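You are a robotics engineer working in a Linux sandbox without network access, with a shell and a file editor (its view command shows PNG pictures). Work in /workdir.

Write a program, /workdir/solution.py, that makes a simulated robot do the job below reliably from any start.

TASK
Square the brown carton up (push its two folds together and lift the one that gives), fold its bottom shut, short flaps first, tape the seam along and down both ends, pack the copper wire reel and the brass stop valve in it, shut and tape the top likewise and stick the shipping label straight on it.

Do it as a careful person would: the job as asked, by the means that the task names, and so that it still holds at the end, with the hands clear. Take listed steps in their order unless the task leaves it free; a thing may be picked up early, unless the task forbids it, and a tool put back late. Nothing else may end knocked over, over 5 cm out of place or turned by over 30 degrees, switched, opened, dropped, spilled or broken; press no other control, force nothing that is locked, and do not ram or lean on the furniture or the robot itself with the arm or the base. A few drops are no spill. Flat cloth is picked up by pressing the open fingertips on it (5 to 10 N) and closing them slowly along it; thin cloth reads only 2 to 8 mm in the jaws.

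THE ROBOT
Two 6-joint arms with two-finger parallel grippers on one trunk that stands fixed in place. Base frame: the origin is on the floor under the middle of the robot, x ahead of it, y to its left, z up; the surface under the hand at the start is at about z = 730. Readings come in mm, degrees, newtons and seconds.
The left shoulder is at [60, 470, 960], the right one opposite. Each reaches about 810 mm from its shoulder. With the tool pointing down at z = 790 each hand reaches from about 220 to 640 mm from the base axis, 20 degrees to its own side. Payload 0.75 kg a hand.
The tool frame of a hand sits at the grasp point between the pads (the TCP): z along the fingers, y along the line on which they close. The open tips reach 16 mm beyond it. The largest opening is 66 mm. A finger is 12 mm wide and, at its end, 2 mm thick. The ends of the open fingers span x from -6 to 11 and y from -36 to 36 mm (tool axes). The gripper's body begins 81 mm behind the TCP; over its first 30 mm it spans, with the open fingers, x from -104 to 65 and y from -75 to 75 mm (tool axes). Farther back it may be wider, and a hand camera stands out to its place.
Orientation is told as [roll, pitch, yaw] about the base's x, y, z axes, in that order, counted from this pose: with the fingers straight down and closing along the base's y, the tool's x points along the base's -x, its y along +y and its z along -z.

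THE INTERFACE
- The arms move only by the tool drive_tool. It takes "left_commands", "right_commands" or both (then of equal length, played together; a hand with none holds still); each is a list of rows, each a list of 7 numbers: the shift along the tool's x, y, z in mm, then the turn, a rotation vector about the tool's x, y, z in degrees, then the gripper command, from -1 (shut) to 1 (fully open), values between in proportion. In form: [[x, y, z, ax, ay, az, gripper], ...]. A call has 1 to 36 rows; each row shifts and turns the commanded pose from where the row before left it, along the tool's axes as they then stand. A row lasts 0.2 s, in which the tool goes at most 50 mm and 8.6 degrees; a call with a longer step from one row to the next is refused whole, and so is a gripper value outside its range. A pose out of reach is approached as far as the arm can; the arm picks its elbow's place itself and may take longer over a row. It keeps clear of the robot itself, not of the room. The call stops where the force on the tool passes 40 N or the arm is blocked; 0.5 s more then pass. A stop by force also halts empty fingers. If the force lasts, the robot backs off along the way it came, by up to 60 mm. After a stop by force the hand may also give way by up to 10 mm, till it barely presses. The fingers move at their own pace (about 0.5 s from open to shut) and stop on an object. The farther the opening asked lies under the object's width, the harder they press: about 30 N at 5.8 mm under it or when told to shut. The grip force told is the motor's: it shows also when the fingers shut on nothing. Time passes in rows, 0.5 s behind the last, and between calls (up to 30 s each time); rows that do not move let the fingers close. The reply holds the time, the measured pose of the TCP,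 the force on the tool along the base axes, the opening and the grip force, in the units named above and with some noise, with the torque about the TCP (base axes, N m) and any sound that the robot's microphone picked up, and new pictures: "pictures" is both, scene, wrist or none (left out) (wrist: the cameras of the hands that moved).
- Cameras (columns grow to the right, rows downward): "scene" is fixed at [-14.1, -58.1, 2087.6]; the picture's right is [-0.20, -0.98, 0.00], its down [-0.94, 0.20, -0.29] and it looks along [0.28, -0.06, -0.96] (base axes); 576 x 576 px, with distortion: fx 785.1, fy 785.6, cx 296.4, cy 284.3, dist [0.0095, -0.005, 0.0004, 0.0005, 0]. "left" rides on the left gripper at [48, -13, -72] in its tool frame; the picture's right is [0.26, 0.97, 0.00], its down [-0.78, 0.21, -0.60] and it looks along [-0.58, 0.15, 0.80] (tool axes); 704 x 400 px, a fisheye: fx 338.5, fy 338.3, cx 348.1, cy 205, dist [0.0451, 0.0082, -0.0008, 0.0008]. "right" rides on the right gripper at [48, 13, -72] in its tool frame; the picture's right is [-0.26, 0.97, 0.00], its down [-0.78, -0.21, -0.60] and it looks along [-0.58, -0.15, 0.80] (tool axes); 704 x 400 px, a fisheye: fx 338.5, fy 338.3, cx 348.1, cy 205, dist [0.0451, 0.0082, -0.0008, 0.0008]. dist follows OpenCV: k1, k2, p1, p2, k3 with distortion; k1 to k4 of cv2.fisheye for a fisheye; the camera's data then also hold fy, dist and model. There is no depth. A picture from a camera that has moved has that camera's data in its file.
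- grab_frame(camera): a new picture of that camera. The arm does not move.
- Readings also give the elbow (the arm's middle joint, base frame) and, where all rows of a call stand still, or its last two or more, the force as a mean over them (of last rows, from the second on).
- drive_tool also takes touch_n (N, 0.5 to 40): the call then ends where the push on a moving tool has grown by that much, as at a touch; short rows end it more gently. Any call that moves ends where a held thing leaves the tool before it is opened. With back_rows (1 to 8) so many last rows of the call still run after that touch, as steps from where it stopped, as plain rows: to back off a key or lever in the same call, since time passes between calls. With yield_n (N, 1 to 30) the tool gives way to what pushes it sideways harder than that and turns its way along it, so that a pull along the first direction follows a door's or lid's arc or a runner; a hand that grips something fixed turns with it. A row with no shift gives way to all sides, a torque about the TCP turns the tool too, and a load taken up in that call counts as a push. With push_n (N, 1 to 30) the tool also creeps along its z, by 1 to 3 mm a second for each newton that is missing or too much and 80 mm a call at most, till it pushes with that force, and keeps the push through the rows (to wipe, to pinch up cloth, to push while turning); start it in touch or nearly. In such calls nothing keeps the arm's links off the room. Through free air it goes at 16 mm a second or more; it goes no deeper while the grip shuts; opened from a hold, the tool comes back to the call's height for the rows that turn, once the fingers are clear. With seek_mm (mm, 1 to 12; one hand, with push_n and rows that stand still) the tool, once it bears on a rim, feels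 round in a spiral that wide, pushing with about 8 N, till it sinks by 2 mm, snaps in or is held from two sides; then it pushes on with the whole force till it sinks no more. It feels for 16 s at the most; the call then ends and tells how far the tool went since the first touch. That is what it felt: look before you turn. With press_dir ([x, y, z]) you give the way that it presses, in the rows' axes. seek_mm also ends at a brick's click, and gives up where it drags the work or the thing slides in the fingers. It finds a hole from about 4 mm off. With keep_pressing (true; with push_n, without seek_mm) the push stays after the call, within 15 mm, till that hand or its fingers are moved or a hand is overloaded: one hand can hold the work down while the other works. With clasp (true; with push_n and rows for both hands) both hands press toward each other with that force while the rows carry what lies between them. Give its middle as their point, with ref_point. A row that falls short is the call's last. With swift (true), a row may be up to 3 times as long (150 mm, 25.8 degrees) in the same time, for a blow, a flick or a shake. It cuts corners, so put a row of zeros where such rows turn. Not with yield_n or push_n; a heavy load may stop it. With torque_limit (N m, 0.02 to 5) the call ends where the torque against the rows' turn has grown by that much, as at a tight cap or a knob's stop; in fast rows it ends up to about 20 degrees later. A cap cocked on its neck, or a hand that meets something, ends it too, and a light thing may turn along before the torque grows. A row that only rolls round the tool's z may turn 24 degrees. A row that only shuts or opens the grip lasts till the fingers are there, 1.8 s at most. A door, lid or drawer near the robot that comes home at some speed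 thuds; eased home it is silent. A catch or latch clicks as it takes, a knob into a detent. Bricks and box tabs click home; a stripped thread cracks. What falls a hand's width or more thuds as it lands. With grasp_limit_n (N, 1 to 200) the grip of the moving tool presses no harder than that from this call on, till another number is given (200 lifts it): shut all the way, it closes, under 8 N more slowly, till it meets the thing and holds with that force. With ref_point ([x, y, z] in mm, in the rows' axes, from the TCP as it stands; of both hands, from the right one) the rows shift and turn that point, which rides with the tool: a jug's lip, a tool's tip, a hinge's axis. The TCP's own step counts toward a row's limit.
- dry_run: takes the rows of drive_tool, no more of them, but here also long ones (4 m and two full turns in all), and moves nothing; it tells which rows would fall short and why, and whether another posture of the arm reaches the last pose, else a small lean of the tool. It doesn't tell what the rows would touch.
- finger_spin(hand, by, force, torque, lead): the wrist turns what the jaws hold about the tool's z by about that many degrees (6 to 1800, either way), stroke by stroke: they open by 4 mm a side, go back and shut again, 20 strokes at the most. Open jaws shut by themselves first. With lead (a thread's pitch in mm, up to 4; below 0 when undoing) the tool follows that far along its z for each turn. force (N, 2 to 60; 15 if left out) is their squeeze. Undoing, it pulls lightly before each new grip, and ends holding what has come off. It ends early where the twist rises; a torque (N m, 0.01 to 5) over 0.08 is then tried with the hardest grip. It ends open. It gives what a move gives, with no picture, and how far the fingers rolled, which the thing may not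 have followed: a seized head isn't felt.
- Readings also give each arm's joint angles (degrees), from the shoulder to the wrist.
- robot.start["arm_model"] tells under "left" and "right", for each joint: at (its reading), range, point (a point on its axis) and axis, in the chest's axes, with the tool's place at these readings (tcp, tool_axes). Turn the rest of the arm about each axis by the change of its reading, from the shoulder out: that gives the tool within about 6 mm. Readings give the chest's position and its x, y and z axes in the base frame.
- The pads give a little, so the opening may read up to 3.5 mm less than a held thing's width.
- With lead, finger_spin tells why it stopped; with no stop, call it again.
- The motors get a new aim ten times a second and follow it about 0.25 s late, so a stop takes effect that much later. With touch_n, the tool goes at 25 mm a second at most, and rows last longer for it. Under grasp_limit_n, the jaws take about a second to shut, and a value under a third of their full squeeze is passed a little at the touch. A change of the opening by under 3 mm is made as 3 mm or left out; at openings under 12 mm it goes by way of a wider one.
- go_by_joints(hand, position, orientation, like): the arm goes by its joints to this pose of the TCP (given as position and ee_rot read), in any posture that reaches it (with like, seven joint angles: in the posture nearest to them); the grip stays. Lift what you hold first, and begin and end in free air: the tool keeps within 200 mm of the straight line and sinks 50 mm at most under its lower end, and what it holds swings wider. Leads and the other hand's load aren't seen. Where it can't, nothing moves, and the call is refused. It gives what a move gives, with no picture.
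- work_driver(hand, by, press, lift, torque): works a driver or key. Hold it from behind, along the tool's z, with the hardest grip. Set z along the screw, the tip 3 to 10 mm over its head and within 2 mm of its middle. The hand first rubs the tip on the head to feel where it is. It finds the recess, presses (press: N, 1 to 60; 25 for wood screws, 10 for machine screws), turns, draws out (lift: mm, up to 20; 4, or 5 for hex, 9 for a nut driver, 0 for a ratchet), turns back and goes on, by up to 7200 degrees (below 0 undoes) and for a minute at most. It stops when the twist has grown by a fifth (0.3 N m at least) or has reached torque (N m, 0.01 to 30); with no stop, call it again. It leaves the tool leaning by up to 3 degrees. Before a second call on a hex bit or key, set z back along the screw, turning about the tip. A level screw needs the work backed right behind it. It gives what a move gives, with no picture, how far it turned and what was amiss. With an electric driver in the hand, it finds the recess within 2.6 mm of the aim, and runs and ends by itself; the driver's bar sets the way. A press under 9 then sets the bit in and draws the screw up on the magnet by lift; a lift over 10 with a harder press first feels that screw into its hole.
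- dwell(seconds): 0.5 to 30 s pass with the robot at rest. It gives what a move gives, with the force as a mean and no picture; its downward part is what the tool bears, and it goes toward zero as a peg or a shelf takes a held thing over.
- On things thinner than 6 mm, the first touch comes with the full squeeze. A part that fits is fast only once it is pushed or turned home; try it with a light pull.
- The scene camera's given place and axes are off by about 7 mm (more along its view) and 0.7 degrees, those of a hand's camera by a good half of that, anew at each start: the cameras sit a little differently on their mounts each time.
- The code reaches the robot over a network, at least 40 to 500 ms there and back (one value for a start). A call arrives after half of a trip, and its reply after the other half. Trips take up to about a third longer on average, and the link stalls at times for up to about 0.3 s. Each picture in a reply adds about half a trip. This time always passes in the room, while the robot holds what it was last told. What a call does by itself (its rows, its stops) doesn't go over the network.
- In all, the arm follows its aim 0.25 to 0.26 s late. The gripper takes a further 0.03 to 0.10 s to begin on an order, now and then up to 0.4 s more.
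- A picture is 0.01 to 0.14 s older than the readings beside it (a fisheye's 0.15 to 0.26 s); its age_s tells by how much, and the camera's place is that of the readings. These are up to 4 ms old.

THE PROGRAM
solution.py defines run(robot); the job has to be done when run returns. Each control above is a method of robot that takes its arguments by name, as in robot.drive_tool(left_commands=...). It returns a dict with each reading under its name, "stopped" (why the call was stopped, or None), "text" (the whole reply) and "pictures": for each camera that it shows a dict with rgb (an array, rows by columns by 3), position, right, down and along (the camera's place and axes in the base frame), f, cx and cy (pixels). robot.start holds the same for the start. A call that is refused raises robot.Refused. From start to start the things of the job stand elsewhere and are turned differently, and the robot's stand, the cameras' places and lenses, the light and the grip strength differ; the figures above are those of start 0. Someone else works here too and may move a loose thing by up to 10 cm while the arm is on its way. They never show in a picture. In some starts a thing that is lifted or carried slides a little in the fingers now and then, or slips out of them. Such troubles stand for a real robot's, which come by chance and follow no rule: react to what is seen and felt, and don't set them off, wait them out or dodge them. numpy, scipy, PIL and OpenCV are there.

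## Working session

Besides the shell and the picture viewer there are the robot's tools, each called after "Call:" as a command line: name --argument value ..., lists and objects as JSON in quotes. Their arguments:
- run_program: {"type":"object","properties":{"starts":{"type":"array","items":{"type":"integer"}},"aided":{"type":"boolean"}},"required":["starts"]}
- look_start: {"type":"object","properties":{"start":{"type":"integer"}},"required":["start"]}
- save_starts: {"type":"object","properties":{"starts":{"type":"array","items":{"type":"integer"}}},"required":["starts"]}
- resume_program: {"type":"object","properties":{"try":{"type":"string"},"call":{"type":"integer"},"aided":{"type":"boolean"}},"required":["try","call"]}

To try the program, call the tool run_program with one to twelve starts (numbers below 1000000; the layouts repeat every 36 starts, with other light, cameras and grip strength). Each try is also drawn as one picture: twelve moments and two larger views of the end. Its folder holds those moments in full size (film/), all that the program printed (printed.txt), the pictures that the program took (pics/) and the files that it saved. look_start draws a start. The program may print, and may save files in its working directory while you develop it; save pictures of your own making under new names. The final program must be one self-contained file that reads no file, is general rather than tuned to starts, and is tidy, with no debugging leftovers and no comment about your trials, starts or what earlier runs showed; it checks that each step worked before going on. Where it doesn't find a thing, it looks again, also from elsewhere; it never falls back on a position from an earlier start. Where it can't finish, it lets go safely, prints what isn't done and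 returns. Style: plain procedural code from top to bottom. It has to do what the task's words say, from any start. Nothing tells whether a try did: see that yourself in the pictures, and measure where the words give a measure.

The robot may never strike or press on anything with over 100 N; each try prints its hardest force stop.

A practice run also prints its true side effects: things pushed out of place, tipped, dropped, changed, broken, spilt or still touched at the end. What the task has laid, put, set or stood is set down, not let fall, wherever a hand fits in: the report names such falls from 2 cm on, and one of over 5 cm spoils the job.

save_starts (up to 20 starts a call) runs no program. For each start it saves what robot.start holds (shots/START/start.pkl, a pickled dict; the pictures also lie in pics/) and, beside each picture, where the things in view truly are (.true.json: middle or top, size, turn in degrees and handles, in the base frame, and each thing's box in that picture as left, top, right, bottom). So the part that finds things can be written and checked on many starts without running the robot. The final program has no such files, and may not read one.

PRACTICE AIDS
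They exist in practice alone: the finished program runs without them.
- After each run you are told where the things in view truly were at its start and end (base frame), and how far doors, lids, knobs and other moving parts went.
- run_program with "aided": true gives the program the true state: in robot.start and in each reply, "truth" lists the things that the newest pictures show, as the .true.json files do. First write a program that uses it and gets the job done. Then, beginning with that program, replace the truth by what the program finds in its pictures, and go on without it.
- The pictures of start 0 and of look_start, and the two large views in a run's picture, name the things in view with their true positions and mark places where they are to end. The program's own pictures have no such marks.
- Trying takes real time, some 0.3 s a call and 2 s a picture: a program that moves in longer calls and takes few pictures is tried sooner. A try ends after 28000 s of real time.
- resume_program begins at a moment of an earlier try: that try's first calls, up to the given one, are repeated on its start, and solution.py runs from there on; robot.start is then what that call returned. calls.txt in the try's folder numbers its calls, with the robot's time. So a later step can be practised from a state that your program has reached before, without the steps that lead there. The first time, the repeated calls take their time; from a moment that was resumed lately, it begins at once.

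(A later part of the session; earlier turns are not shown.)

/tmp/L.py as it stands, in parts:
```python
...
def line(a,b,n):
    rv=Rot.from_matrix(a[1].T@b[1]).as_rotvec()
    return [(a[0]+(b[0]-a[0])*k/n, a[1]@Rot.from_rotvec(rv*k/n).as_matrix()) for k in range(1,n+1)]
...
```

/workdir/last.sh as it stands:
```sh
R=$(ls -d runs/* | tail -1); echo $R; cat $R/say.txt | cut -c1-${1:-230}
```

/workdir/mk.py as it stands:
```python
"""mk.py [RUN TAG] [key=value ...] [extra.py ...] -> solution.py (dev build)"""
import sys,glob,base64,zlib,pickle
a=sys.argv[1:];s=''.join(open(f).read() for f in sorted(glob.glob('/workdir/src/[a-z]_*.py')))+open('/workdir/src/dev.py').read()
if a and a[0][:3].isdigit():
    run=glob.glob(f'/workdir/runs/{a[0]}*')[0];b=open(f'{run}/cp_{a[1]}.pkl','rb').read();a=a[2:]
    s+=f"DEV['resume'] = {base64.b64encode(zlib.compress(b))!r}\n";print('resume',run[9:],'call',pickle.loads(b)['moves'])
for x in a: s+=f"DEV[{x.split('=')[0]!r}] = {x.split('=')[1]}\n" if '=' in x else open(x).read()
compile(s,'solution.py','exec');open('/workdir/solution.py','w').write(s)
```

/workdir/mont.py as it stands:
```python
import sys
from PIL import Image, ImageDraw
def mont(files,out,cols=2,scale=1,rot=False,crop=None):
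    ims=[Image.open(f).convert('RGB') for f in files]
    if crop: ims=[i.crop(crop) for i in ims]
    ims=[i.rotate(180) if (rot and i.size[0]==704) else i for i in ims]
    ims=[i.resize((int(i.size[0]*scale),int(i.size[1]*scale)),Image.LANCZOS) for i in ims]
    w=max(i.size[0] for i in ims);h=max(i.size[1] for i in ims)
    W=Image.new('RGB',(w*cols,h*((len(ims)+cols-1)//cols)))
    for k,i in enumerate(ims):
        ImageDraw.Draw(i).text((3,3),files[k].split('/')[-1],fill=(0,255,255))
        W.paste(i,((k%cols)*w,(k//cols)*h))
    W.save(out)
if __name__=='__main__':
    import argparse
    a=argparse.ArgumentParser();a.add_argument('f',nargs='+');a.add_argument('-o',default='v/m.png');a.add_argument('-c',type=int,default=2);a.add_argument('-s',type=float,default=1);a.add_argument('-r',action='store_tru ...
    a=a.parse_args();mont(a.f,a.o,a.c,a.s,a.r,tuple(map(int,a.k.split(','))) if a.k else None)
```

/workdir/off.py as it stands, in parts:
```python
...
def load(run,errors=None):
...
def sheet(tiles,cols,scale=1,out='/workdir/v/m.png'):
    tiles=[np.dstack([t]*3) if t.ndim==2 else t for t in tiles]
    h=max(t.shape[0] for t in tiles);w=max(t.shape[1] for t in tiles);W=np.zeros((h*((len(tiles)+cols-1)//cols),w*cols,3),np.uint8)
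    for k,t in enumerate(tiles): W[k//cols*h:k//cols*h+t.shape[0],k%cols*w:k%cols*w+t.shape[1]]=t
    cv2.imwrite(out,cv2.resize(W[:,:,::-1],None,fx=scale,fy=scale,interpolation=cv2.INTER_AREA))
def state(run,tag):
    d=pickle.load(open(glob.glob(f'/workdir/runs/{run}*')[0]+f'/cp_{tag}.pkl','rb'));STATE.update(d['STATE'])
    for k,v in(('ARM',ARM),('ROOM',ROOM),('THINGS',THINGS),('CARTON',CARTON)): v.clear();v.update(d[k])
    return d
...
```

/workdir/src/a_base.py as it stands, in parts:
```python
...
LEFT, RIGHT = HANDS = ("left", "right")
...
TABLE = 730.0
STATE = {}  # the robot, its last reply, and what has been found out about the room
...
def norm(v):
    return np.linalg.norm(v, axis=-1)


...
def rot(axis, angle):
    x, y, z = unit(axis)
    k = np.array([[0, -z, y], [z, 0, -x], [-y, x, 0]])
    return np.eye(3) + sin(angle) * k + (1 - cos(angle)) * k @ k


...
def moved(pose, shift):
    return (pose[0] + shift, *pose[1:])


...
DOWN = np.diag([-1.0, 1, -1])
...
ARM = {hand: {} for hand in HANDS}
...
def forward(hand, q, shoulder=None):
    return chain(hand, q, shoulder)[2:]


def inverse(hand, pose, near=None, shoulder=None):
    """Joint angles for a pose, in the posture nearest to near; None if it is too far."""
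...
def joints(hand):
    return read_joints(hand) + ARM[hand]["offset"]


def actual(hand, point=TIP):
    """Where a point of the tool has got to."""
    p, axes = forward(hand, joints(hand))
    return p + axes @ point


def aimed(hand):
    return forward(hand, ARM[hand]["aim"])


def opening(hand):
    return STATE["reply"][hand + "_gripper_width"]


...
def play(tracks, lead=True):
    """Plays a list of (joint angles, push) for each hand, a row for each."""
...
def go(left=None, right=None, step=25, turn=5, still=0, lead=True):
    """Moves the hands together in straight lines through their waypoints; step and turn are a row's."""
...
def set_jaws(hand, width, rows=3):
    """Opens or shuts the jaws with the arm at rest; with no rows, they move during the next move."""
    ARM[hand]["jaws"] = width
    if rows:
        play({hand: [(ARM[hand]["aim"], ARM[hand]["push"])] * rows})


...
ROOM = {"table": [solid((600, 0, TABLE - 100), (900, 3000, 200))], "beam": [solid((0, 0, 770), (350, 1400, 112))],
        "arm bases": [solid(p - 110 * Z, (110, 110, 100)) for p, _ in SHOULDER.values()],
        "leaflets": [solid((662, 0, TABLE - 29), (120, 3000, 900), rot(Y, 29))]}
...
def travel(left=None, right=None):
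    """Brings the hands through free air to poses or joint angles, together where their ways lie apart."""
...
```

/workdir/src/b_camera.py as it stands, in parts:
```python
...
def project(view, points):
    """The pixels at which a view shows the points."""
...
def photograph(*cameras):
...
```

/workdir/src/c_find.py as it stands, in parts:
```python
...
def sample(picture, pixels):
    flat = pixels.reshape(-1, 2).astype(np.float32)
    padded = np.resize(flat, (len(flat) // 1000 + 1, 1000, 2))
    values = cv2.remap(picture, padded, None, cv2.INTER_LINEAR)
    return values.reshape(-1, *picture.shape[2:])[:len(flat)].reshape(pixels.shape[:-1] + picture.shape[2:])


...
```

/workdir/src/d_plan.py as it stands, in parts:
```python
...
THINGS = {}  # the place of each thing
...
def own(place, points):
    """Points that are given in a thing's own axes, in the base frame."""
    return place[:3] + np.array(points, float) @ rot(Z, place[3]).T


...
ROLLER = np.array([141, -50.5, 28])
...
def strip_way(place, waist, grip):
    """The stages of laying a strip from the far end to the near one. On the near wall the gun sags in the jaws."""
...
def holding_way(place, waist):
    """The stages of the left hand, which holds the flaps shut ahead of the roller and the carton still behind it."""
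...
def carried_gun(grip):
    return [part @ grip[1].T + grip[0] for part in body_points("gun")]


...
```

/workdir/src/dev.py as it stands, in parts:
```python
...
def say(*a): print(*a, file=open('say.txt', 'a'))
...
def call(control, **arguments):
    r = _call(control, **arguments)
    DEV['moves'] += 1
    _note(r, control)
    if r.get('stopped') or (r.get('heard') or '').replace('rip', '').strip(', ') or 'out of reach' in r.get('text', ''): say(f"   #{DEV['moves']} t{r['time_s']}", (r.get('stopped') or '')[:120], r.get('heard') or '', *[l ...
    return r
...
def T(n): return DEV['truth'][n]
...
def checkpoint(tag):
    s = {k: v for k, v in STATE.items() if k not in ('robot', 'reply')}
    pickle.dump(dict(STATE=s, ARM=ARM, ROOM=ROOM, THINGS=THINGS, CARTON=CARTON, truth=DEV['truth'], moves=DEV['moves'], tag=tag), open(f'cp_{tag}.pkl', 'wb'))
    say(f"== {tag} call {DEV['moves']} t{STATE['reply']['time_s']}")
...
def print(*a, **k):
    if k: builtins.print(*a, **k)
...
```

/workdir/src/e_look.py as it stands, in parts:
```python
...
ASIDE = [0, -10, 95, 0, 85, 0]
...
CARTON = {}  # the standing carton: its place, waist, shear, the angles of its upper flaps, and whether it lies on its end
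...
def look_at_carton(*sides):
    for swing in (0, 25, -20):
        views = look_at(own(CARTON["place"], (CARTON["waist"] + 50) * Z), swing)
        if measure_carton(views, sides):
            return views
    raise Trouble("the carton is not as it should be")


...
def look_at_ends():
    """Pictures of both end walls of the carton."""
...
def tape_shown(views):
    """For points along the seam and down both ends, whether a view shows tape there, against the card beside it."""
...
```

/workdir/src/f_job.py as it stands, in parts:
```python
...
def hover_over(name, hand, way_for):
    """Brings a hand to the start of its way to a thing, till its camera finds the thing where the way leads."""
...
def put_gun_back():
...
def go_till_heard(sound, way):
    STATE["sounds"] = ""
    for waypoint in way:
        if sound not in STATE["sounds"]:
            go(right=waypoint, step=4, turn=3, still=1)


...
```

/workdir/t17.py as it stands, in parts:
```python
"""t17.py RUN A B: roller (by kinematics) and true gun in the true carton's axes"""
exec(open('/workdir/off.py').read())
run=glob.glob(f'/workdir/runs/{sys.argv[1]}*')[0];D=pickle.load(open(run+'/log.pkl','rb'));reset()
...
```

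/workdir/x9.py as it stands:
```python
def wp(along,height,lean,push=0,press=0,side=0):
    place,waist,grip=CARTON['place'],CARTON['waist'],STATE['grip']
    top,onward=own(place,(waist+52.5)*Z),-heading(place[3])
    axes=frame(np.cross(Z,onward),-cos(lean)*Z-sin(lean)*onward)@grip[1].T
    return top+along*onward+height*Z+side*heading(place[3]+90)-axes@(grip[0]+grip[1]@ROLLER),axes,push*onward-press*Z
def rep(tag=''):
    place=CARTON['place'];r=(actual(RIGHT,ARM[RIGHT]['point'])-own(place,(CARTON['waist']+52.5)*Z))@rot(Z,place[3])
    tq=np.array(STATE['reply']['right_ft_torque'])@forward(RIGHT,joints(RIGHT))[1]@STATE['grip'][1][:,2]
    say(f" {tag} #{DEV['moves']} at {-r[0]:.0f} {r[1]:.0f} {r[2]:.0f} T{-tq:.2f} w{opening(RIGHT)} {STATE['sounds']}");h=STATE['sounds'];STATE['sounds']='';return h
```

```bash
cd /workdir; cat > x10.py <<'E'
def exp(tag):
    go(left=(*aimed(LEFT), -13 * Z))
    for L,h in ((0,-30),(-15,-30),(-30,-30)):
        go(right=[wp(-150,10,L),wp(-140,h,L),wp(-130,h,L)],step=8,still=2);rep('free')
        got=False
        for f in np.arange(1,8,1.):
            go(right=wp(-124,h,L,f,0,-f*0.7),step=3,still=2,lead=False)
            if rep(f'far L{L} {f}'): got=True;break
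        if got: break
        go(right=wp(-140,h,L),step=6)
E
python3 mk.py 077_start3 g most=0 x9.py x10.py
```

```text
resume runs/077_start3 call 125
```

Call:
resume_program --try "077_start3" --call 125 --aided true

```text
start 3: the program ran to its end; ended at 402 s after 10 calls; force stops 0; side effects: carton back bottom is still touched; carton front bottom is still touched; carton gun is still touched; picture: runs/078_start3/film.png
truly, at the start (base frame, mm): brown carton middle [389.0, -171.0, 732.0], turned -86.0 degrees; copper wire reel middle [346.0, 140.0, 749.0], turned 105.0 degrees; brown carton inside top [344.0, -174.0, 808.0], turned -86.0 degrees; brass stop valve middle [481.0, 74.0, 750.0], turned -79.0 degrees; shipping label middle [561.0, 100.0, 805.0], turned -86.0 degrees; brown carton left wall middle [386.0, -135.0, 738.0], turned to 2.0 degrees (shut 90.0, open 0.0); brown carton left top flap middle [471.0, -130.0, 738.0], turned to 0.0 degrees (shut 90.0, open 0.0); brown carton front top flap middle [477.0, -165.0, 732.0], turned to 0.0 degrees (shut 90.0, open 0.0); brown carton back wall middle [399.0, -320.0, 741.0], turned to 178.0 degrees (shut 90.0, open 0.0); brown carton left bottom flap middle [302.0, -141.0, 738.0], turned to 0.0 degrees (shut 90.0, open 0.0); brown carton front bottom flap middle [300.0, -176.0, 732.0], turned to 0.0 degrees (shut 90.0, open 0.0); brown carton back top flap middle [487.0, -314.0, 741.0], turned to 0.0 degrees (shut 90.0, open 0.0); terminal block middle [357.0, 283.0, 748.0], turned -90.0 degrees; terminal cover middle [481.0, 286.0, 751.0], turned -90.0 degrees; brown carton back bottom flap middle [310.0, -326.0, 741.0], turned to 0.0 degrees (shut 90.0, open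 0.0); shaft cap middle [419.0, 325.0, 746.0], turned -90.0 degrees
truly, at the end (base frame, mm): brown carton middle [409.0, -39.0, 856.0], turned -178.0 degrees; copper wire reel middle [346.0, 140.0, 749.0], turned 105.0 degrees; brown carton inside top [411.0, -116.0, 901.0], turned -178.0 degrees; brass stop valve middle [481.0, 74.0, 750.0], turned -79.0 degrees; shipping label middle [561.0, 100.0, 805.0], turned -86.0 degrees; brown carton right bottom flap middle [337.0, -118.0, 898.0], turned to 97.4 degrees (shut 90.0, open 0.0); red tape gun middle [599.0, -108.0, 1024.0], turned 135.0 degrees; brown carton front bottom flap middle [410.0, -78.0, 906.0], turned to 90.7 degrees (shut 90.0, open 0.0); brown carton back bottom flap middle [412.0, -155.0, 906.0], turned to 90.8 degrees (shut 90.0, open 0.0); brown carton right wall middle [299.0, -120.0, 856.0], turned to 89.9 degrees (shut 90.0, open 0.0); brown carton back wall middle [413.0, -193.0, 856.0], turned to 90.1 degrees (shut 90.0, open 0.0); brown carton left bottom flap middle [485.0, -114.0, 898.0], turned to 97.4 degrees (shut 90.0, open 0.0); brown carton right top flap middle [299.0, -119.0, 771.0], turned to -0.0 degrees (shut 90.0, open 0.0); brown carton front top flap middle [409.0, -37.0, 768.0], turned to -3.6 degrees (shut 90.0, open 0.0); brown carton left wall middle [523.0, -113.0, 856.0], turned to 89.9 degrees (shut 90.0, open 0.0); brown carton back top flap middle [413.0, -189.0, 768.0], turned to 6.1 degrees (shut 90.0, open 0.0)
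truly, parts that move: brown carton left wall turns from 90 (shut) to 0 (open) degrees: 2 at the start, 2 to 92.2 on the way, 89.9 at the end; brown carton left top flap turns from 90 (shut) to 0 (open) degrees: 0 at the start, 0 to 0 on the way, 0 at the end; brown carton front top flap turns from 90 (shut) to 0 (open) degrees: 0 at the start, -4.5 to 1.7 on the way, -3.6 at the end; brown carton back wall turns from 90 (shut) to 0 (open) degrees: 178 at the start, 87.8 to 178 on the way, 90.1 at the end; brown carton left bottom flap turns from 90 (shut) to 0 (open) degrees: 0 at the start, 0 to 97.6 on the way, 97.4 at the end; brown carton front bottom flap turns from 90 (shut) to 0 (open) degrees: 0 at the start, -1.4 to 90.7 on the way, 90.7 at the end; brown carton back top flap turns from 90 (shut) to 0 (open) degrees: 0 at the start, 0 to 6.8 on the way, 6.1 at the end; brown carton back bottom flap turns from 90 (shut) to 0 (open) degrees: 0 at the start, 0 to 90.8 on the way, 90.8 at the end
```

```bash
cd /workdir; ./last.sh
```

```text
runs/078_start3
 free #127 at -129 2 -28 T0.05 w21.8 
 far L0 1.0 #128 at -126 1 -27 T-0.24 w21.8 
 far L0 2.0 #129 at -125 1 -27 T-0.34 w21.8 
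 far L0 3.0 #130 at -124 1 -27 T-0.44 w21.8 
 far L0 4.0 #131 at -121 1 -26 T-0.46 w22.1 
 far L0 5.0 #132 at -116 2 -26 T-0.47 w22.4 
 far L0 6.0 #133 at -111 3 -25 T-0.49 w22.7 
 far L0 7.0 #134 at -108 4 -25 T-0.53 w23.0 
ERR Trouble('the right hand cannot reach [ 630. -114. 1075.]') [('exp', 1966), ('go', 259)]
== err call 135 t402.2
```

```bash
cd /workdir
cat > x10.py <<'E'
def mkgrip(a,h,piv):
    T_=rot(Y,-piv)@DOWN;tcp=np.array([a,-17,h])-T_@[2,0,8];return -T_.T@tcp,T_.T
def gpose(gun,grip,roll,pitch,lift=0):
    axes, foot = rot(Z, gun[3]) @ rot(Y, pitch) @ rot(X, roll), ROLLER * [1, 1, 0]
    origin = own(gun, foot) + (lift + 11 * np.sqrt(1 - min(axes[2, 2]**2, 1))) * Z - axes @ foot
    return origin - axes @ grip[1].T @ grip[0], axes @ grip[1].T
def limit(n):
    call('drive_tool',right_commands=[[0,0,0,0,0,0,-1]]*3,grasp_limit_n=n)
def exp(tag):
    travel(left=ASIDE)
    a,h,piv=-38,26,35
    g0,g=mkgrip(a,h,0),mkgrip(a,h,piv)
    def rel(g):
        photograph(RIGHT);t=T('red tape gun');p,R=forward(RIGHT,joints(RIGHT));return ((np.array(t['centre'])-p)@R-g[0])@g[1]
    set_jaws(RIGHT,66,0)
    way=hover_over('gun',RIGHT,lambda gun:[moved(gpose(gun,g0,0,0),z*Z) for z in (90,25,0)]);gun=THINGS['gun']
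    set_jaws(RIGHT,43,0);go(right=way[1:],step=8,still=1);set_jaws(RIGHT,0,4);limit(10);del ROOM['gun'];say('gripped',rel(g0),opening(RIGHT),STATE['reply']['right_gripper_force'])
    ARM[RIGHT].update(held="gun", load=(2, 8 * Z))
    go(right=[gpose(gun,mkgrip(a,h,p),0,p) for p in (5,12,20,28,piv)],step=8,still=2);limit(200);say('pivoted',rel(g),opening(RIGHT),STATE['reply']['right_gripper_force']);photograph('scene')
    go(right=[gpose(gun,g,r,p) for r,p in ((20,35),(45,35),(70,36),(90,38))],step=12,turn=4)
    ARM[RIGHT].update(load=(4.3, g[0] + g[1] @ [20, -8, 26]),carried=carried_gun(g));pt=ARM[RIGHT]['point']=g[0]+g[1]@ROLLER;STATE['grip']=g
    go(right=gpose(gun,g,90,38,40),step=12,still=2);say('lifted',rel(g),opening(RIGHT));checkpoint('h')
    go(right=gpose(gun,g,90,38,8),step=8,still=1);rep('free')
    for F_ in (2,4,6,8,10,12,14):
        go(right=(*gpose(gun,g,90,38,0),-F_*Z),step=4,still=2);rep(f'{F_} z {actual(RIGHT,pt)[2]-TABLE:.0f}')
    go(right=gpose(gun,g,90,38,40),step=12,still=2);say('after',rel(g),opening(RIGHT))
E
python3 mk.py 074_start3 3 most=0 x9.py x10.py
```

```text
resume runs/074_start3 call 107
```

Call:
resume_program --try "074_start3" --call 107 --aided true

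```text
start 3: the program ran to its end; ended at 373 s after 25 calls; force stops 0; side effects: carton gun is still touched; picture: runs/079_start3/film.png
truly, at the start (base frame, mm): brown carton middle [389.0, -171.0, 732.0], turned -86.0 degrees; copper wire reel middle [346.0, 140.0, 749.0], turned 105.0 degrees; brown carton inside top [344.0, -174.0, 808.0], turned -86.0 degrees; brass stop valve middle [481.0, 74.0, 750.0], turned -79.0 degrees; shipping label middle [561.0, 100.0, 805.0], turned -86.0 degrees; brown carton left wall middle [386.0, -135.0, 738.0], turned to 2.0 degrees (shut 90.0, open 0.0); brown carton left top flap middle [471.0, -130.0, 738.0], turned to 0.0 degrees (shut 90.0, open 0.0); brown carton front top flap middle [477.0, -165.0, 732.0], turned to 0.0 degrees (shut 90.0, open 0.0); brown carton back wall middle [399.0, -320.0, 741.0], turned to 178.0 degrees (shut 90.0, open 0.0); brown carton left bottom flap middle [302.0, -141.0, 738.0], turned to 0.0 degrees (shut 90.0, open 0.0); brown carton front bottom flap middle [300.0, -176.0, 732.0], turned to 0.0 degrees (shut 90.0, open 0.0); brown carton back top flap middle [487.0, -314.0, 741.0], turned to 0.0 degrees (shut 90.0, open 0.0); terminal block middle [357.0, 283.0, 748.0], turned -90.0 degrees; terminal cover middle [481.0, 286.0, 751.0], turned -90.0 degrees; brown carton back bottom flap middle [310.0, -326.0, 741.0], turned to 0.0 degrees (shut 90.0, open 0.0); shaft cap middle [419.0, 325.0, 746.0], turned -90.0 degrees
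truly, at the end (base frame, mm): brown carton middle [408.0, -34.0, 856.0], turned 180.0 degrees; copper wire reel middle [346.0, 140.0, 749.0], turned 105.0 degrees; brown carton inside top [408.0, -111.0, 901.0], turned 180.0 degrees; brass stop valve middle [481.0, 74.0, 750.0], turned -79.0 degrees; shipping label middle [561.0, 100.0, 805.0], turned -86.0 degrees; red tape gun middle [491.0, -632.0, 906.0], turned -8.0 degrees; brake drum middle [530.0, -725.0, 756.0], turned -90.0 degrees; backing plate middle [345.0, -731.0, 749.0], turned -90.0 degrees; ball bearing middle [419.0, 435.0, 745.0], turned -90.0 degrees; ball bearing middle [357.0, 435.0, 745.0], turned -90.0 degrees; thumb nut middle [419.0, 380.0, 747.0], turned 90.0 degrees; thumb nut middle [357.0, 380.0, 747.0], turned 90.0 degrees; thumb nut middle [481.0, 380.0, 747.0], turned 90.0 degrees; shaft cap middle [419.0, 325.0, 746.0], turned -90.0 degrees; dust collar middle [543.0, 435.0, 744.0], turned -90.0 degrees; motor parts board middle [450.0, 352.0, 735.0], turned -90.0 degrees
truly, parts that move: brown carton left wall turns from 90 (shut) to 0 (open) degrees: 2 at the start, 2 to 92.2 on the way, 92.2 at the end; brown carton left top flap turns from 90 (shut) to 0 (open) degrees: 0 at the start, 0 to 0 on the way, 0 at the end; brown carton front top flap turns from 90 (shut) to 0 (open) degrees: 0 at the start, 0 to 0.8 on the way, 0.8 at the end; brown carton back wall turns from 90 (shut) to 0 (open) degrees: 178 at the start, 87.8 to 178 on the way, 87.8 at the end; brown carton left bottom flap turns from 90 (shut) to 0 (open) degrees: 0 at the start, 0 to 87.1 on the way, 87.1 at the end; brown carton front bottom flap turns from 90 (shut) to 0 (open) degrees: 0 at the start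, -1.4 to 0 on the way, -1.4 at the end; brown carton back top flap turns from 90 (shut) to 0 (open) degrees: 0 at the start, 0 to 1.4 on the way, 1.4 at the end; brown carton back bottom flap turns from 90 (shut) to 0 (open) degrees: 0 at the start, 0 to 0.3 on the way, 0.3 at the end
```

```bash
cd /workdir; ./last.sh
```

```text
runs/079_start3
   spot gun [ 449. -545.   -9.] err [9.1, 2.7, -0.7] sc 0.67
gripped [-8. -2. 30.] 21.8 10.5
pivoted [-3. -3. 25.] 21.8 20.2
lifted [-3. -5. 29.] 21.8
== h call 122 t357.6
 free #123 at -165 -532 -157 T0.33 w21.8 
 2 z 15 #124 at -167 -532 -164 T-0.13 w21.8 
 4 z 14 #125 at -167 -533 -165 T-0.38 w21.8 
 6 z 12 #126 at -165 -533 -167 T-0.53 w21.8 
 8 z 7 #127 at -161 -531 -172 T-0.69 w22.4 
 10 z 2 #128 at -158 -532 -177 T-0.73 w23.0 
 12 z -5 #129 at -153 -529 -184 T-0.80 w23.8 
 14 z -9 #130 at -150 -528 -188 T-0.88 w24.4 
after [-2. -4. 30.] 21.8
ERR KeyboardInterrupt() []
== err call 132 t372.2
```

```bash
cd /workdir; python3 t17.py 076 118 180 | grep -v "F\[0. 0.\]" | cut -c1-140 | awk '{print $1,$(NF-14),$(NF-13),$(NF-12),$(NF-11),$(NF-10),$(NF-9),$(NF-8),$(NF-7),$(NF-6),$(NF-5)}' | head -20; ls runs/079_start3/pics | grep png | tr '\n' ' '
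```

```text
#121 F[ 0. -4.] F6 0.43/-0.119 T-0.20 ax[-27. -0.] lean48 w21.8
#122 F[ 0. -6.] F6 0.66/-0.119 T-0.36 ax[-27. 0.] lean48 w21.8
#123 F[ 0. -8.] F6 0.79/-0.121 T-0.55 ax[-27. 0.] lean48 w22.1
#124 F[ 0. -10.] F6 0.90/-0.123 T-0.54 ax[-27. 0.] lean47 w22.4
#125 F[ 0. -12.] F6 1.08/-0.124 T-0.78 ax[-27. 1.] lean46 w22.7
#126 F[ 0. -14.] F6 1.29/-0.124 T-0.92 ax[-27. 1.] lean46 w23.0
#146 F[ 0. -4.] F6 0.48/-0.129 T-0.24 ax[-19. -0.] lean51 w21.8
#147 F[ 0. -6.] F6 0.70/-0.129 T-0.38 ax[-19. 0.] lean51 w21.8
#148 F[ 0. -8.] F6 0.88/-0.131 T-0.52 ax[-18. 0.] lean50 w22.1
#149 F[ 0. -10.] F6 0.90/-0.134 T-0.59 ax[-18. 0.] lean49 w22.7
#150 F[ 0. -12.] F6 0.91/-0.136 T-0.72 ax[-18. 1.] lean47 w23.0
#151 F[ 0. -14.] F6 1.16/-0.137 T-0.82 ax[-18. 1.] lean47 w23.5
#170 F[ 0. -4.] F6 0.45/-0.136 T-0.24 ax[-9. -0.] lean52 w21.8
#171 0. -6.] F6 0.68/-0.137 T-0.44 ax[-9. -0.] lean52 w22.1 box[-3.
#172 0. -8.] F6 0.83/-0.138 T-0.54 ax[-9. 0.] lean51 w22.1 box[-3.
#173 F[ 0. -10.] F6 0.91/-0.140 T-0.60 ax[-9. 1.] lean50 w22.7
#174 F[ 0. -12.] F6 0.95/-0.143 T-0.67 ax[-9. 1.] lean49 w23.0
#175 F[ 0. -14.] F6 1.20/-0.144 T-0.86 ax[-8. 1.] lean48 w23.5
132_scene.png 135_right.png 140_right.png 144_right.png 145_scene.png 148_right.png 159_right.png 
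```

```bash
cd /workdir; cat off.py; sed -n 1,60p src/c_find.py
```

```text
"""offline helpers: exec this, then V=load(run)"""
import glob,json,pickle,sys,time
for f in sorted(glob.glob('/workdir/src/[a-z]_*.py')): exec(compile(open(f).read(),f,'exec'))
np.set_printoptions(precision=1,suppress=True,linewidth=200)
def reset():
    adopt(np.zeros(42))
    for h in HANDS: ARM[h].update(offset=np.zeros(6),jaws=66,**EMPTY)
def load(run,errors=None):
    reset();D=pickle.load(open(f'/workdir/runs/{run}/log.pkl','rb'));V=[];truth={};pics={}
    if errors is not None: adopt(errors)
    for f in sorted(glob.glob(f'/workdir/runs/{run}/pics/*.json')):
        if 'true' in f: continue
        c=json.load(open(f));pics[(f.split('_')[-1][:-5],*np.round(c['position'],1),c['age_s'])]=f[:-5]+'.png'
    for i,r in enumerate(D['log']):
        if 'left_position' in r: STATE['reply']=r
        for t in r.get('truth') or []: truth[t['name'].replace('brown carton ','')]=t
        if r['control']!='grab_frame': continue
        for n,p in r['pics'].items():
            f=pics[(n,*np.round(p['position'],1),p['age_s'])]
            u,_,v=np.linalg.svd(np.column_stack([p['right'],p['down'],p['along']]))
            for h in HANDS: ARM[h]['carried']=r['arm'][h]['carried']
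            V.append(settle_view(dict(p,rgb=cv2.imread(f)[:,:,::-1].copy(),camera=n,maps={},given=(np.array(p['position']),u@v),joints={h:read_joints(h) for h in HANDS},jaws={h:opening(h) for h in HANDS},file=f,index=i,truth=dict(truth))))
    return V,truth
def sheet(tiles,cols,scale=1,out='/workdir/v/m.png'):
    tiles=[np.dstack([t]*3) if t.ndim==2 else t for t in tiles]
    h=max(t.shape[0] for t in tiles);w=max(t.shape[1] for t in tiles);W=np.zeros((h*((len(tiles)+cols-1)//cols),w*cols,3),np.uint8)
    for k,t in enumerate(tiles): W[k//cols*h:k//cols*h+t.shape[0],k%cols*w:k%cols*w+t.shape[1]]=t
    cv2.imwrite(out,cv2.resize(W[:,:,::-1],None,fx=scale,fy=scale,interpolation=cv2.INTER_AREA))
def state(run,tag):
    d=pickle.load(open(glob.glob(f'/workdir/runs/{run}*')[0]+f'/cp_{tag}.pkl','rb'));STATE.update(d['STATE'])
    for k,v in(('ARM',ARM),('ROOM',ROOM),('THINGS',THINGS),('CARTON',CARTON)): v.clear();v.update(d[k])
    return d
_roomiest=roomiest
def roomiest(*a):
    r=_roomiest(*a);STATE['margin']=r[1];return r


# ---------------------------------------------------------------- finding things
# A shape is a list of marks (cue, weight, points, tangents) in the thing's own axes, and the solids that hide them.
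# A place is (x, y, z, yaw).

def sample(picture, pixels):
    flat = pixels.reshape(-1, 2).astype(np.float32)
    padded = np.resize(flat, (len(flat) // 1000 + 1, 1000, 2))
    values = cv2.remap(picture, padded, None, cv2.INTER_LINEAR)
    return values.reshape(-1, *picture.shape[2:])[:len(flat)].reshape(pixels.shape[:-1] + picture.shape[2:])


def brightness(view):
    return np.log(cv2.GaussianBlur(view["rgb"].astype(np.float32), (0, 0), 0.7) + 8)


def learn_colours(views):
    """Notes the table's colour in each camera; all colours are judged against it."""
    points = grid(np.arange(300, 640, 10), np.arange(-560, 300, 10), [TABLE])
    for camera in (*HANDS, "scene"):
        colours = [sample(brightness(view), project(view, points))[sample(view["free"], project(view, points)) > 0]
                   for view in views if view["camera"] == camera]
        STATE[camera + " colour"] = np.median(np.vstack(colours), 0)


def ramp(value, start, end):
    return np.clip((value - start) / (end - start), 0, 1)


def edge_map(view):
    """Thin edges, each as the cosine and sine of twice its direction."""
    gx, gy = (cv2.Sobel(brightness(view), cv2.CV_32F, k, 1 - k, scale=1 / 8) for k in (1, 0))
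    twice = np.dstack([(gy * gy - gx * gx).mean(2), -2 * (gx * gy).mean(2)])
    power = norm(twice) + 1e-12
    angle = np.arctan2(twice[..., 1], twice[..., 0]) / 2
    here, across = np.dstack(np.indices(power.shape)[::-1]), np.dstack([-np.sin(angle), np.cos(angle)])
    crest = (power >= sample(power, here + across)) & (power > sample(power, here - across)) & (view["free"] > 0)
    return twice * (crest / (power + 0.012**2))[..., None]


def cue_map(view, cue, blur):
    """How far each pixel shows a cue, blurred over so many pixels."""
    maps = view["maps"]
    if not maps:
        r, g, b = np.moveaxis(brightness(view) - STATE[view["camera"] + " colour"], -1, 0)
        grey, light = ramp(b - r, 0.2, 0.35), ramp((r + g + b) / 3, 0, 0.2)
        maps.update(red=ramp(r - g, 0.15, 0.35), yellow=ramp(g - b, 0.08, 0.22), grey=grey, white=grey * light,
                    dark=grey * (1 - light), edge=edge_map(view))
    if (cue, blur) not in maps:
        smooth = cv2.GaussianBlur(maps[cue].astype(np.float32), (0, 0), blur)
        maps[cue, blur] = np.tanh(3.5 * blur * smooth) if cue == "edge" else smooth
    return maps[cue, blur]


def hidden(points, eye, solids):
    covered = np.zeros(len(points), bool)
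    for middle, axes, half in solids:
        start, way = (points - middle) @ axes, (eye - points) @ axes + 1e-9
        bounds = np.sort([(0.4 - half - start) / way, (half - 0.4 - start) / way], axis=0)
```

```bash
cd /workdir; cat > t24.py <<'E'
exec(open('/workdir/off.py').read())
d=state('074_start3',3);V,_=load('074_start3',d['STATE']['errors']);gun=d['THINGS']['gun']
G=[]
for v in V[:24]:
    if v['camera']=='scene': continue
    px=project(v,own(gun,[[100,-30,10]]))[0]
    if 40<px[0]<660 and 20<px[1]<380 and v['free'][int(px[1]),int(px[0])]:
        e=(v['pose'][0]-gun[:3])@rot(Z,gun[3]);G.append((norm(e-[100,-30,0]),v,e))
G.sort(key=lambda g:g[0]);T=[]
for _,v,e in G[:6]:
    print(v['index'],v['camera'],e.round())
    a,b=np.meshgrid(np.arange(-60,180,0.5),np.arange(-80,90,0.5));P=own(gun,np.stack([a,-b,0*a+3],-1))
    im=sample(v['rgb'],project(v,P)).copy()
    for x in range(-50,180,25): cv2.line(im,(2*(x+60),0),(2*(x+60),8),(0,255,255));cv2.putText(im,str(x),(2*(x+60)-8,20),0,0.35,(0,255,255))
    for y in range(-75,90,25): cv2.line(im,(0,2*(y+80)),(8,2*(y+80)),(0,255,255));cv2.putText(im,str(y),(10,2*(y+80)+4),0,0.35,(0,255,255))
    T.append(im)
sheet(T,3)
E
python3 t24.py
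```

```text
14 right [-84.  96. 353.]
17 right [-104.   74.  375.]
28 right [ 25. 321. 332.]
7 left [-47. 817. 255.]
```

View /workdir/v/m.png

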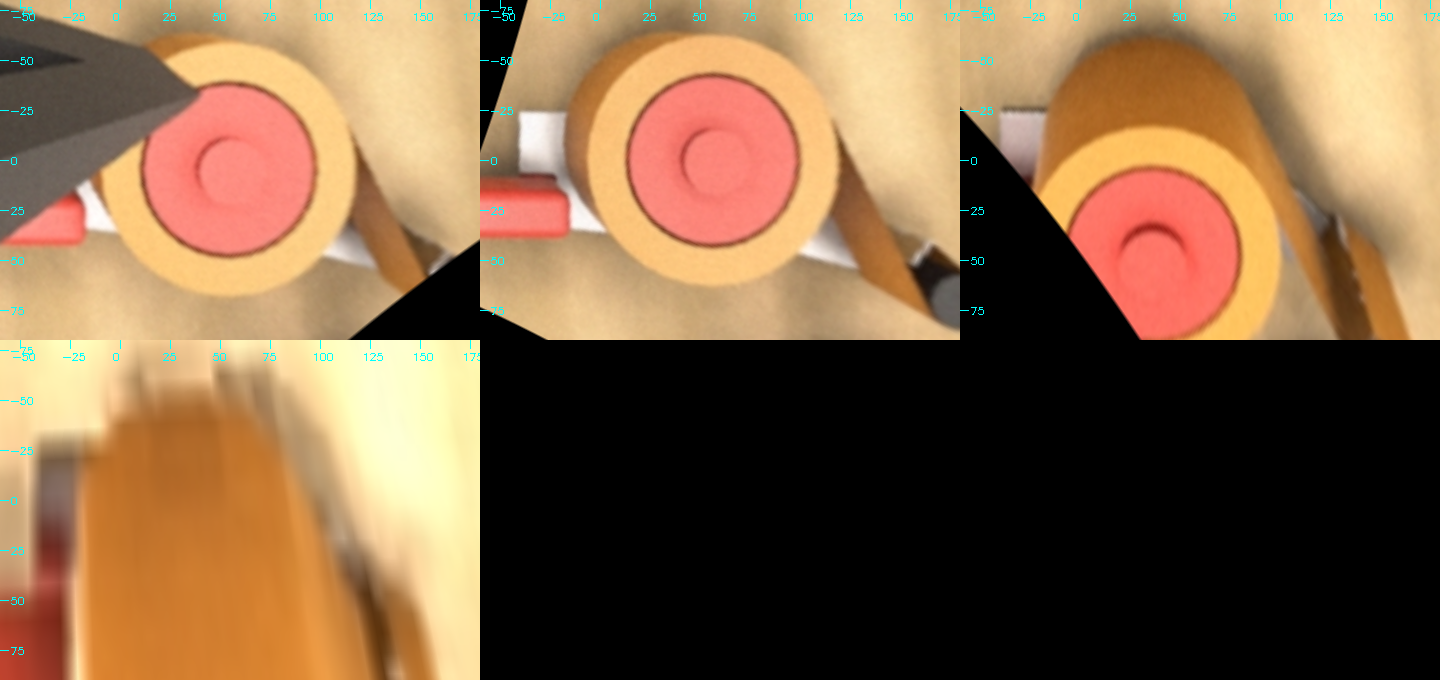

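```bash
cd /workdir
cat > x10.py <<'E'
def exp(tag):
    go(left=(*aimed(LEFT), -13 * Z))
    L,h=14,-42
    go(right=[wp(-150,10,L),wp(-140,h,L),wp(-132,h,L)],step=8,still=2);rep('free')
    for back,f,st in ((6,4,50),(12,4,50),(12,6,50),(20,6,50),(30,6,50)):
        go(right=wp(-124-back,h,L),step=8,still=2);STATE['sounds']=''
        q=inverse(RIGHT,wp(-124,h,L),ARM[RIGHT]['aim']);play({RIGHT:[(q,wp(-124,h,L,f)[2])]*2})
        if rep(f'tap {back} {f}'): break
    go(right=[wp(-124,h+4,L,4),wp(-124,-10,L,4)],step=4);rep('rose')
    go(right=[wp(*r) for r in ((-127, 2, 14, 1, 0), (-124, 11, 17, 0, 0),(-116, 16, 20, 0, 0), (-106, 16, 25, 0, 0))],step=4);rep('corner')
    go(left=(*aimed(LEFT), -6 * Z))
    go(right=[wp(*r) for r in ((-102, 12.5, 27, 0, 5), (-60, 12.5, 35, 0, 6), (-30, 12.5, 40, 0, 6))],step=4);rep('top')
    photograph('scene',LEFT)
E
python3 mk.py 077_start3 g most=0 x9.py x10.py
```

```text
resume runs/077_start3 call 125
```

Call:
resume_program --try "077_start3" --call 125 --aided true

```text
start 3: the program ran to its end; ended at 419 s after 16 calls; force stops 0; side effects: carton back bottom is still touched; carton front bottom is still touched; carton gun is still touched; picture: runs/080_start3/film.png
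truly, at the start (base frame, mm): brown carton middle [389.0, -171.0, 732.0], turned -86.0 degrees; copper wire reel middle [346.0, 140.0, 749.0], turned 105.0 degrees; brown carton inside top [344.0, -174.0, 808.0], turned -86.0 degrees; brass stop valve middle [481.0, 74.0, 750.0], turned -79.0 degrees; shipping label middle [561.0, 100.0, 805.0], turned -86.0 degrees; brown carton left wall middle [386.0, -135.0, 738.0], turned to 2.0 degrees (shut 90.0, open 0.0); brown carton left top flap middle [471.0, -130.0, 738.0], turned to 0.0 degrees (shut 90.0, open 0.0); brown carton front top flap middle [477.0, -165.0, 732.0], turned to 0.0 degrees (shut 90.0, open 0.0); brown carton back wall middle [399.0, -320.0, 741.0], turned to 178.0 degrees (shut 90.0, open 0.0); brown carton left bottom flap middle [302.0, -141.0, 738.0], turned to 0.0 degrees (shut 90.0, open 0.0); brown carton front bottom flap middle [300.0, -176.0, 732.0], turned to 0.0 degrees (shut 90.0, open 0.0); brown carton back top flap middle [487.0, -314.0, 741.0], turned to 0.0 degrees (shut 90.0, open 0.0); terminal block middle [357.0, 283.0, 748.0], turned -90.0 degrees; terminal cover middle [481.0, 286.0, 751.0], turned -90.0 degrees; brown carton back bottom flap middle [310.0, -326.0, 741.0], turned to 0.0 degrees (shut 90.0, open 0.0); shaft cap middle [419.0, 325.0, 746.0], turned -90.0 degrees
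truly, at the end (base frame, mm): brown carton middle [409.0, -40.0, 856.0], turned -178.0 degrees; copper wire reel middle [346.0, 140.0, 749.0], turned 105.0 degrees; brown carton inside top [411.0, -117.0, 901.0], turned -178.0 degrees; brass stop valve middle [481.0, 74.0, 750.0], turned -79.0 degrees; shipping label middle [561.0, 100.0, 805.0], turned -86.0 degrees; brown carton right bottom flap middle [337.0, -119.0, 899.0], turned to 95.9 degrees (shut 90.0, open 0.0); brown carton front bottom flap middle [410.0, -78.0, 907.0], turned to 90.6 degrees (shut 90.0, open 0.0); red tape gun middle [396.0, -119.0, 1061.0], turned 2.0 degrees; brown carton back bottom flap middle [412.0, -156.0, 906.0], turned to 90.7 degrees (shut 90.0, open 0.0); brown carton right wall middle [299.0, -120.0, 856.0], turned to 89.9 degrees (shut 90.0, open 0.0); brown carton back wall middle [413.0, -194.0, 856.0], turned to 90.1 degrees (shut 90.0, open 0.0); brown carton left bottom flap middle [485.0, -115.0, 899.0], turned to 95.9 degrees (shut 90.0, open 0.0); brown carton right top flap middle [299.0, -120.0, 771.0], turned to -0.0 degrees (shut 90.0, open 0.0); brown carton left wall middle [523.0, -114.0, 856.0], turned to 89.9 degrees (shut 90.0, open 0.0); label feeder middle [587.0, 102.0, 767.0], turned -86.0 degrees; terminal block middle [357.0, 283.0, 748.0], turned -90.0 degrees
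truly, parts that move: brown carton left wall turns from 90 (shut) to 0 (open) degrees: 2 at the start, 2 to 89.9 on the way, 89.9 at the end; brown carton left top flap turns from 90 (shut) to 0 (open) degrees: 0 at the start, 0 to 0 on the way, 0 at the end; brown carton front top flap turns from 90 (shut) to 0 (open) degrees: 0 at the start, 0 to 0 on the way, 0 at the end; brown carton back wall turns from 90 (shut) to 0 (open) degrees: 178 at the start, 90.1 to 178 on the way, 90.1 at the end; brown carton left bottom flap turns from 90 (shut) to 0 (open) degrees: 0 at the start, 0 to 97.4 on the way, 95.9 at the end; brown carton front bottom flap turns from 90 (shut) to 0 (open) degrees: 0 at the start, 0 to 90.7 on the way, 90.6 at the end; brown carton back top flap turns from 90 (shut) to 0 (open) degrees: 0 at the start, 0 to 6.5 on the way, 6.3 at the end; brown carton back bottom flap turns from 90 (shut) to 0 (open) degrees: 0 at the start, 0 to 90.8 on the way, 90.7 at the end
```

```bash
cd /workdir; ./last.sh
```

```text
runs/080_start3
 free #127 at -131 2 -40 T0.12 w21.8 
 tap 6 4 #129 at -121 1 -39 T-0.49 w22.1 
 tap 12 4 #131 at -121 3 -42 T-0.41 w22.1 
 tap 12 6 #133 at -109 7 -43 T-0.48 w23.0 
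 tap 20 6 #135 at -108 6 -43 T-0.42 w23.0 rip
 rose #136 at -109 8 -11 T-0.11 w22.7 
 corner #137 at -105 2 18 T0.17 w21.8 
   #139 t417.5  snap, rip, rip, rip, rip
 top #139 at -33 -2 14 T-0.31 w21.8 snap, rip, rip, rip, rip
ERR KeyboardInterrupt() []
== err call 141 t417.5
```

```bash
cd /workdir
cat > x10.py <<'E'
def tap(s,h,L,back,f=6):
    a=-124 if s>0 else 126
    go(right=wp(a-s*back,h,L),step=25,still=1)
    q=inverse(RIGHT,wp(a,h,L),ARM[RIGHT]['aim']);play({RIGHT:[(q,wp(a,h,L,s*f)[2])]*2});return rep(f'tap {h} {back}')
def exp(tag):
    go(left=(*aimed(LEFT), -13 * Z))
    L=14
    go(right=[wp(-150,10,L),wp(-148,-45,L)],step=8,still=2);rep('free')
    for h in (-45,-33,-21,-9): tap(1,h,L,24)
    go(right=[wp(*r) for r in ((-127, 2, 14, 1, 0), (-124, 11, 17, 0, 0),(-116, 16, 20, 0, 0), (-106, 16, 25, 0, 0))],step=4);rep('corner')
    go(left=(*aimed(LEFT), -6 * Z))
    strip, holding = strip_way(CARTON["place"], CARTON["waist"], STATE['grip']), holding_way(CARTON["place"], CARTON["waist"])
    go(right=strip["first"], step=4, turn=3);rep('first')
    go(left=holding["yielding"], step=15)
    go(right=strip["second"], step=6, turn=3);rep('second')
    go(left=holding["behind"], step=12);checkpoint('n')
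    go(right=strip["falling"][:4], step=3.5, turn=3);rep('corner')
    for h in (-10,-22,-34,-45): tap(-1,h,62,24)
    go_till_heard("snap", [wp(126.5,-45,l,-5.5) for l in (55,48,43,38,32)]);rep('cut')
    go(right=strip["leaving"], step=8)
    go(left=holding["leaving"], step=20)
    put_gun_back()
    tape_shown(look_at_carton() + look_at_ends())
E
python3 mk.py 077_start3 g most=0 x9.py x10.py
```

```text
resume runs/077_start3 call 125
```

Call:
resume_program --try "077_start3" --call 125 --aided true

```text
start 3: the program ran to its end; ended at 499 s after 44 calls; force stops 0; side effects: none; picture: runs/081_start3/film.png
truly, at the start (base frame, mm): brown carton middle [389.0, -171.0, 732.0], turned -86.0 degrees; copper wire reel middle [346.0, 140.0, 749.0], turned 105.0 degrees; brown carton inside top [344.0, -174.0, 808.0], turned -86.0 degrees; brass stop valve middle [481.0, 74.0, 750.0], turned -79.0 degrees; shipping label middle [561.0, 100.0, 805.0], turned -86.0 degrees; brown carton left wall middle [386.0, -135.0, 738.0], turned to 2.0 degrees (shut 90.0, open 0.0); brown carton left top flap middle [471.0, -130.0, 738.0], turned to 0.0 degrees (shut 90.0, open 0.0); brown carton front top flap middle [477.0, -165.0, 732.0], turned to 0.0 degrees (shut 90.0, open 0.0); brown carton back wall middle [399.0, -320.0, 741.0], turned to 178.0 degrees (shut 90.0, open 0.0); brown carton left bottom flap middle [302.0, -141.0, 738.0], turned to 0.0 degrees (shut 90.0, open 0.0); brown carton front bottom flap middle [300.0, -176.0, 732.0], turned to 0.0 degrees (shut 90.0, open 0.0); brown carton back top flap middle [487.0, -314.0, 741.0], turned to 0.0 degrees (shut 90.0, open 0.0); terminal block middle [357.0, 283.0, 748.0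], turned -90.0 degrees; terminal cover middle [481.0, 286.0, 751.0], turned -90.0 degrees; brown carton back bottom flap middle [310.0, -326.0, 741.0], turned to 0.0 degrees (shut 90.0, open 0.0); shaft cap middle [419.0, 325.0, 746.0], turned -90.0 degrees
truly, at the end (base frame, mm): brown carton middle [408.0, -37.0, 856.0], turned -177.0 degrees; copper wire reel middle [346.0, 140.0, 749.0], turned 105.0 degrees; brown carton inside top [411.0, -114.0, 901.0], turned -177.0 degrees; brass stop valve middle [481.0, 74.0, 750.0], turned -79.0 degrees; shipping label middle [561.0, 100.0, 805.0], turned -86.0 degrees; brown carton right bottom flap middle [338.0, -117.0, 903.0], turned to 91.0 degrees (shut 90.0, open 0.0); brown carton right wall middle [299.0, -119.0, 856.0], turned to 89.9 degrees (shut 90.0, open 0.0); brown carton back bottom flap middle [413.0, -152.0, 907.0], turned to 90.4 degrees (shut 90.0, open 0.0); brown carton front bottom flap middle [409.0, -75.0, 907.0], turned to 90.4 degrees (shut 90.0, open 0.0); brown carton back wall middle [415.0, -190.0, 856.0], turned to 90.1 degrees (shut 90.0, open 0.0); brown carton right top flap middle [299.0, -119.0, 772.0], turned to -0.0 degrees (shut 90.0, open 0.0); brown carton left bottom flap middle [485.0, -110.0, 903.0], turned to 91.0 degrees (shut 90.0, open 0.0); brown carton back top flap middle [415.0, -189.0, 768.0], turned to 1.7 degrees (shut 90.0, open 0.0); brown carton left wall middle [523.0, -109.0, 856.0], turned to 89.9 degrees (shut 90.0, open 0.0); brown carton front top flap middle [408.0, -38.0, 768.0], turned to 1.0 degrees (shut 90.0, open 0.0); label feeder middle [587.0, 102.0, 767.0], turned -86.0 degrees
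truly, parts that move: brown carton left wall turns from 90 (shut) to 0 (open) degrees: 2 at the start, 2 to 89.9 on the way, 89.9 at the end; brown carton left top flap turns from 90 (shut) to 0 (open) degrees: 0 at the start, 0 to 0 on the way, 0 at the end; brown carton front top flap turns from 90 (shut) to 0 (open) degrees: 0 at the start, 0 to 1 on the way, 1 at the end; brown carton back wall turns from 90 (shut) to 0 (open) degrees: 178 at the start, 90.1 to 178 on the way, 90.1 at the end; brown carton left bottom flap turns from 90 (shut) to 0 (open) degrees: 0 at the start, 0 to 97.4 on the way, 91 at the end; brown carton front bottom flap turns from 90 (shut) to 0 (open) degrees: 0 at the start, 0 to 90.7 on the way, 90.4 at the end; brown carton back top flap turns from 90 (shut) to 0 (open) degrees: 0 at the start, 0 to 6.5 on the way, 1.7 at the end; brown carton back bottom flap turns from 90 (shut) to 0 (open) degrees: 0 at the start, 0 to 90.8 on the way, 90.4 at the end
```

```bash
cd /workdir; ./last.sh
```

```text
runs/081_start3
 free #127 at -148 2 -38 T0.12 w21.8 
 tap -45 24 #129 at -107 7 -42 T-0.47 w23.0 
 tap -33 24 #131 at -109 9 -32 T-0.42 w23.0 
 tap -21 24 #133 at -108 8 -20 T-0.50 w23.0 
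 tap -9 24 #135 at -108 7 -9 T-0.45 w23.0 rip
 corner #136 at -105 0 19 T0.22 w21.8 
 first #138 at -33 -2 15 T-0.44 w21.8 rip, rip, rip, rip
 second #140 at 100 -3 11 T-0.49 w22.1 rip, rip, rip, rip
== n call 141 t426.6
 corner #142 at 135 2 -10 T0.29 w21.8 rip
 tap -10 24 #144 at 114 -5 -2 T0.43 w23.8 rip
 tap -22 24 #146 at 111 -6 -14 T0.48 w24.1 
 tap -34 24 #148 at 110 -6 -24 T0.48 w24.1 
 tap -45 24 #150 at 109 -8 -35 T0.45 w24.4 
   #153 t449.5  snap
 cut #153 at 104 -4 -33 T0.29 w24.4 snap
   put_gun_back #161 w 0.0 42.8
   seen True [415.0, -112.1] yaw 3.2 sh 0 fl [90. 90. 90. 90.] sc 0.32 err [3.5, 1.4, 0.2] true sh -0 [91. 91. 90. 90.] z126
   tape_shown #169 [72. 71. 81. 76. 72. 72. 67. 60. 60. 55. 54. 59. 64. 70. 75. 77. 77. 69. 65. 65. 79. 64. -0.]
ERR KeyboardInterrupt() []
== err call 169 t498.8
```

```bash
cd /workdir; P=runs/081_start3/pics; ls $P | grep png | tr '\n' ' '; python3 mont.py $(ls $P/*right.png | tail -2) -c 2
```

```text
196_left.png 197_right.png 198_scene.png 200_right.png 202_right.png 
```

View /workdir/v/m.png

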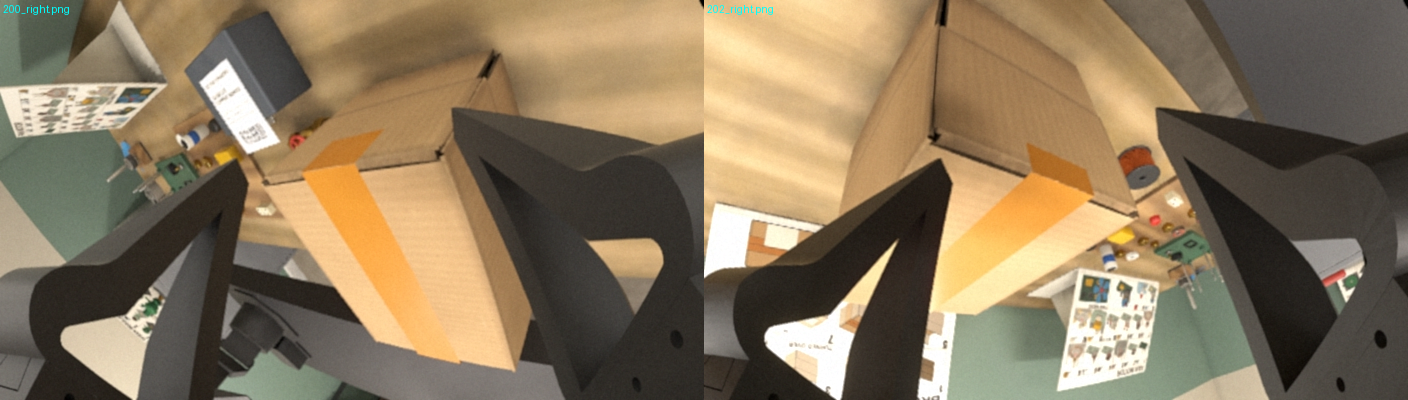

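```bash
cd /workdir; grep tape_shown runs/074_start3/say.txt | cut -c1-160; P=runs/074_start3/pics; python3 mont.py $P/183_right.png $P/185_right.png -c 2
```

```text
   tape_shown #159 [71. 70. 79. 80. 78. 67. 61. 60. 58. 54. 58. 64. 67. 73. 76. 78. 77.  1. -0. -0.  0. -0. -0.]
   tape_shown #242 [70. 70. 79. 80. 73. 68. 63. 59. 55. 53. 54. 60. 68. 74. 75. 78. 81. -0. -0. -0.  0.  1. -0.]
   tape_shown #325 [71. 72. 80. 77. 71. 65. 59. 58. 53. 46. 53. 62. 71. 72. 76. 77. 80.  0. -0. -0.  0. -0.  1.]
   tape_shown #412 [70. 74. 80. 78. 71. 65. 57. 59. 54. 47. 44. 34. 32. 39. 45. 52. 57. -0. -0. -0.  0. -0. -0.]
```

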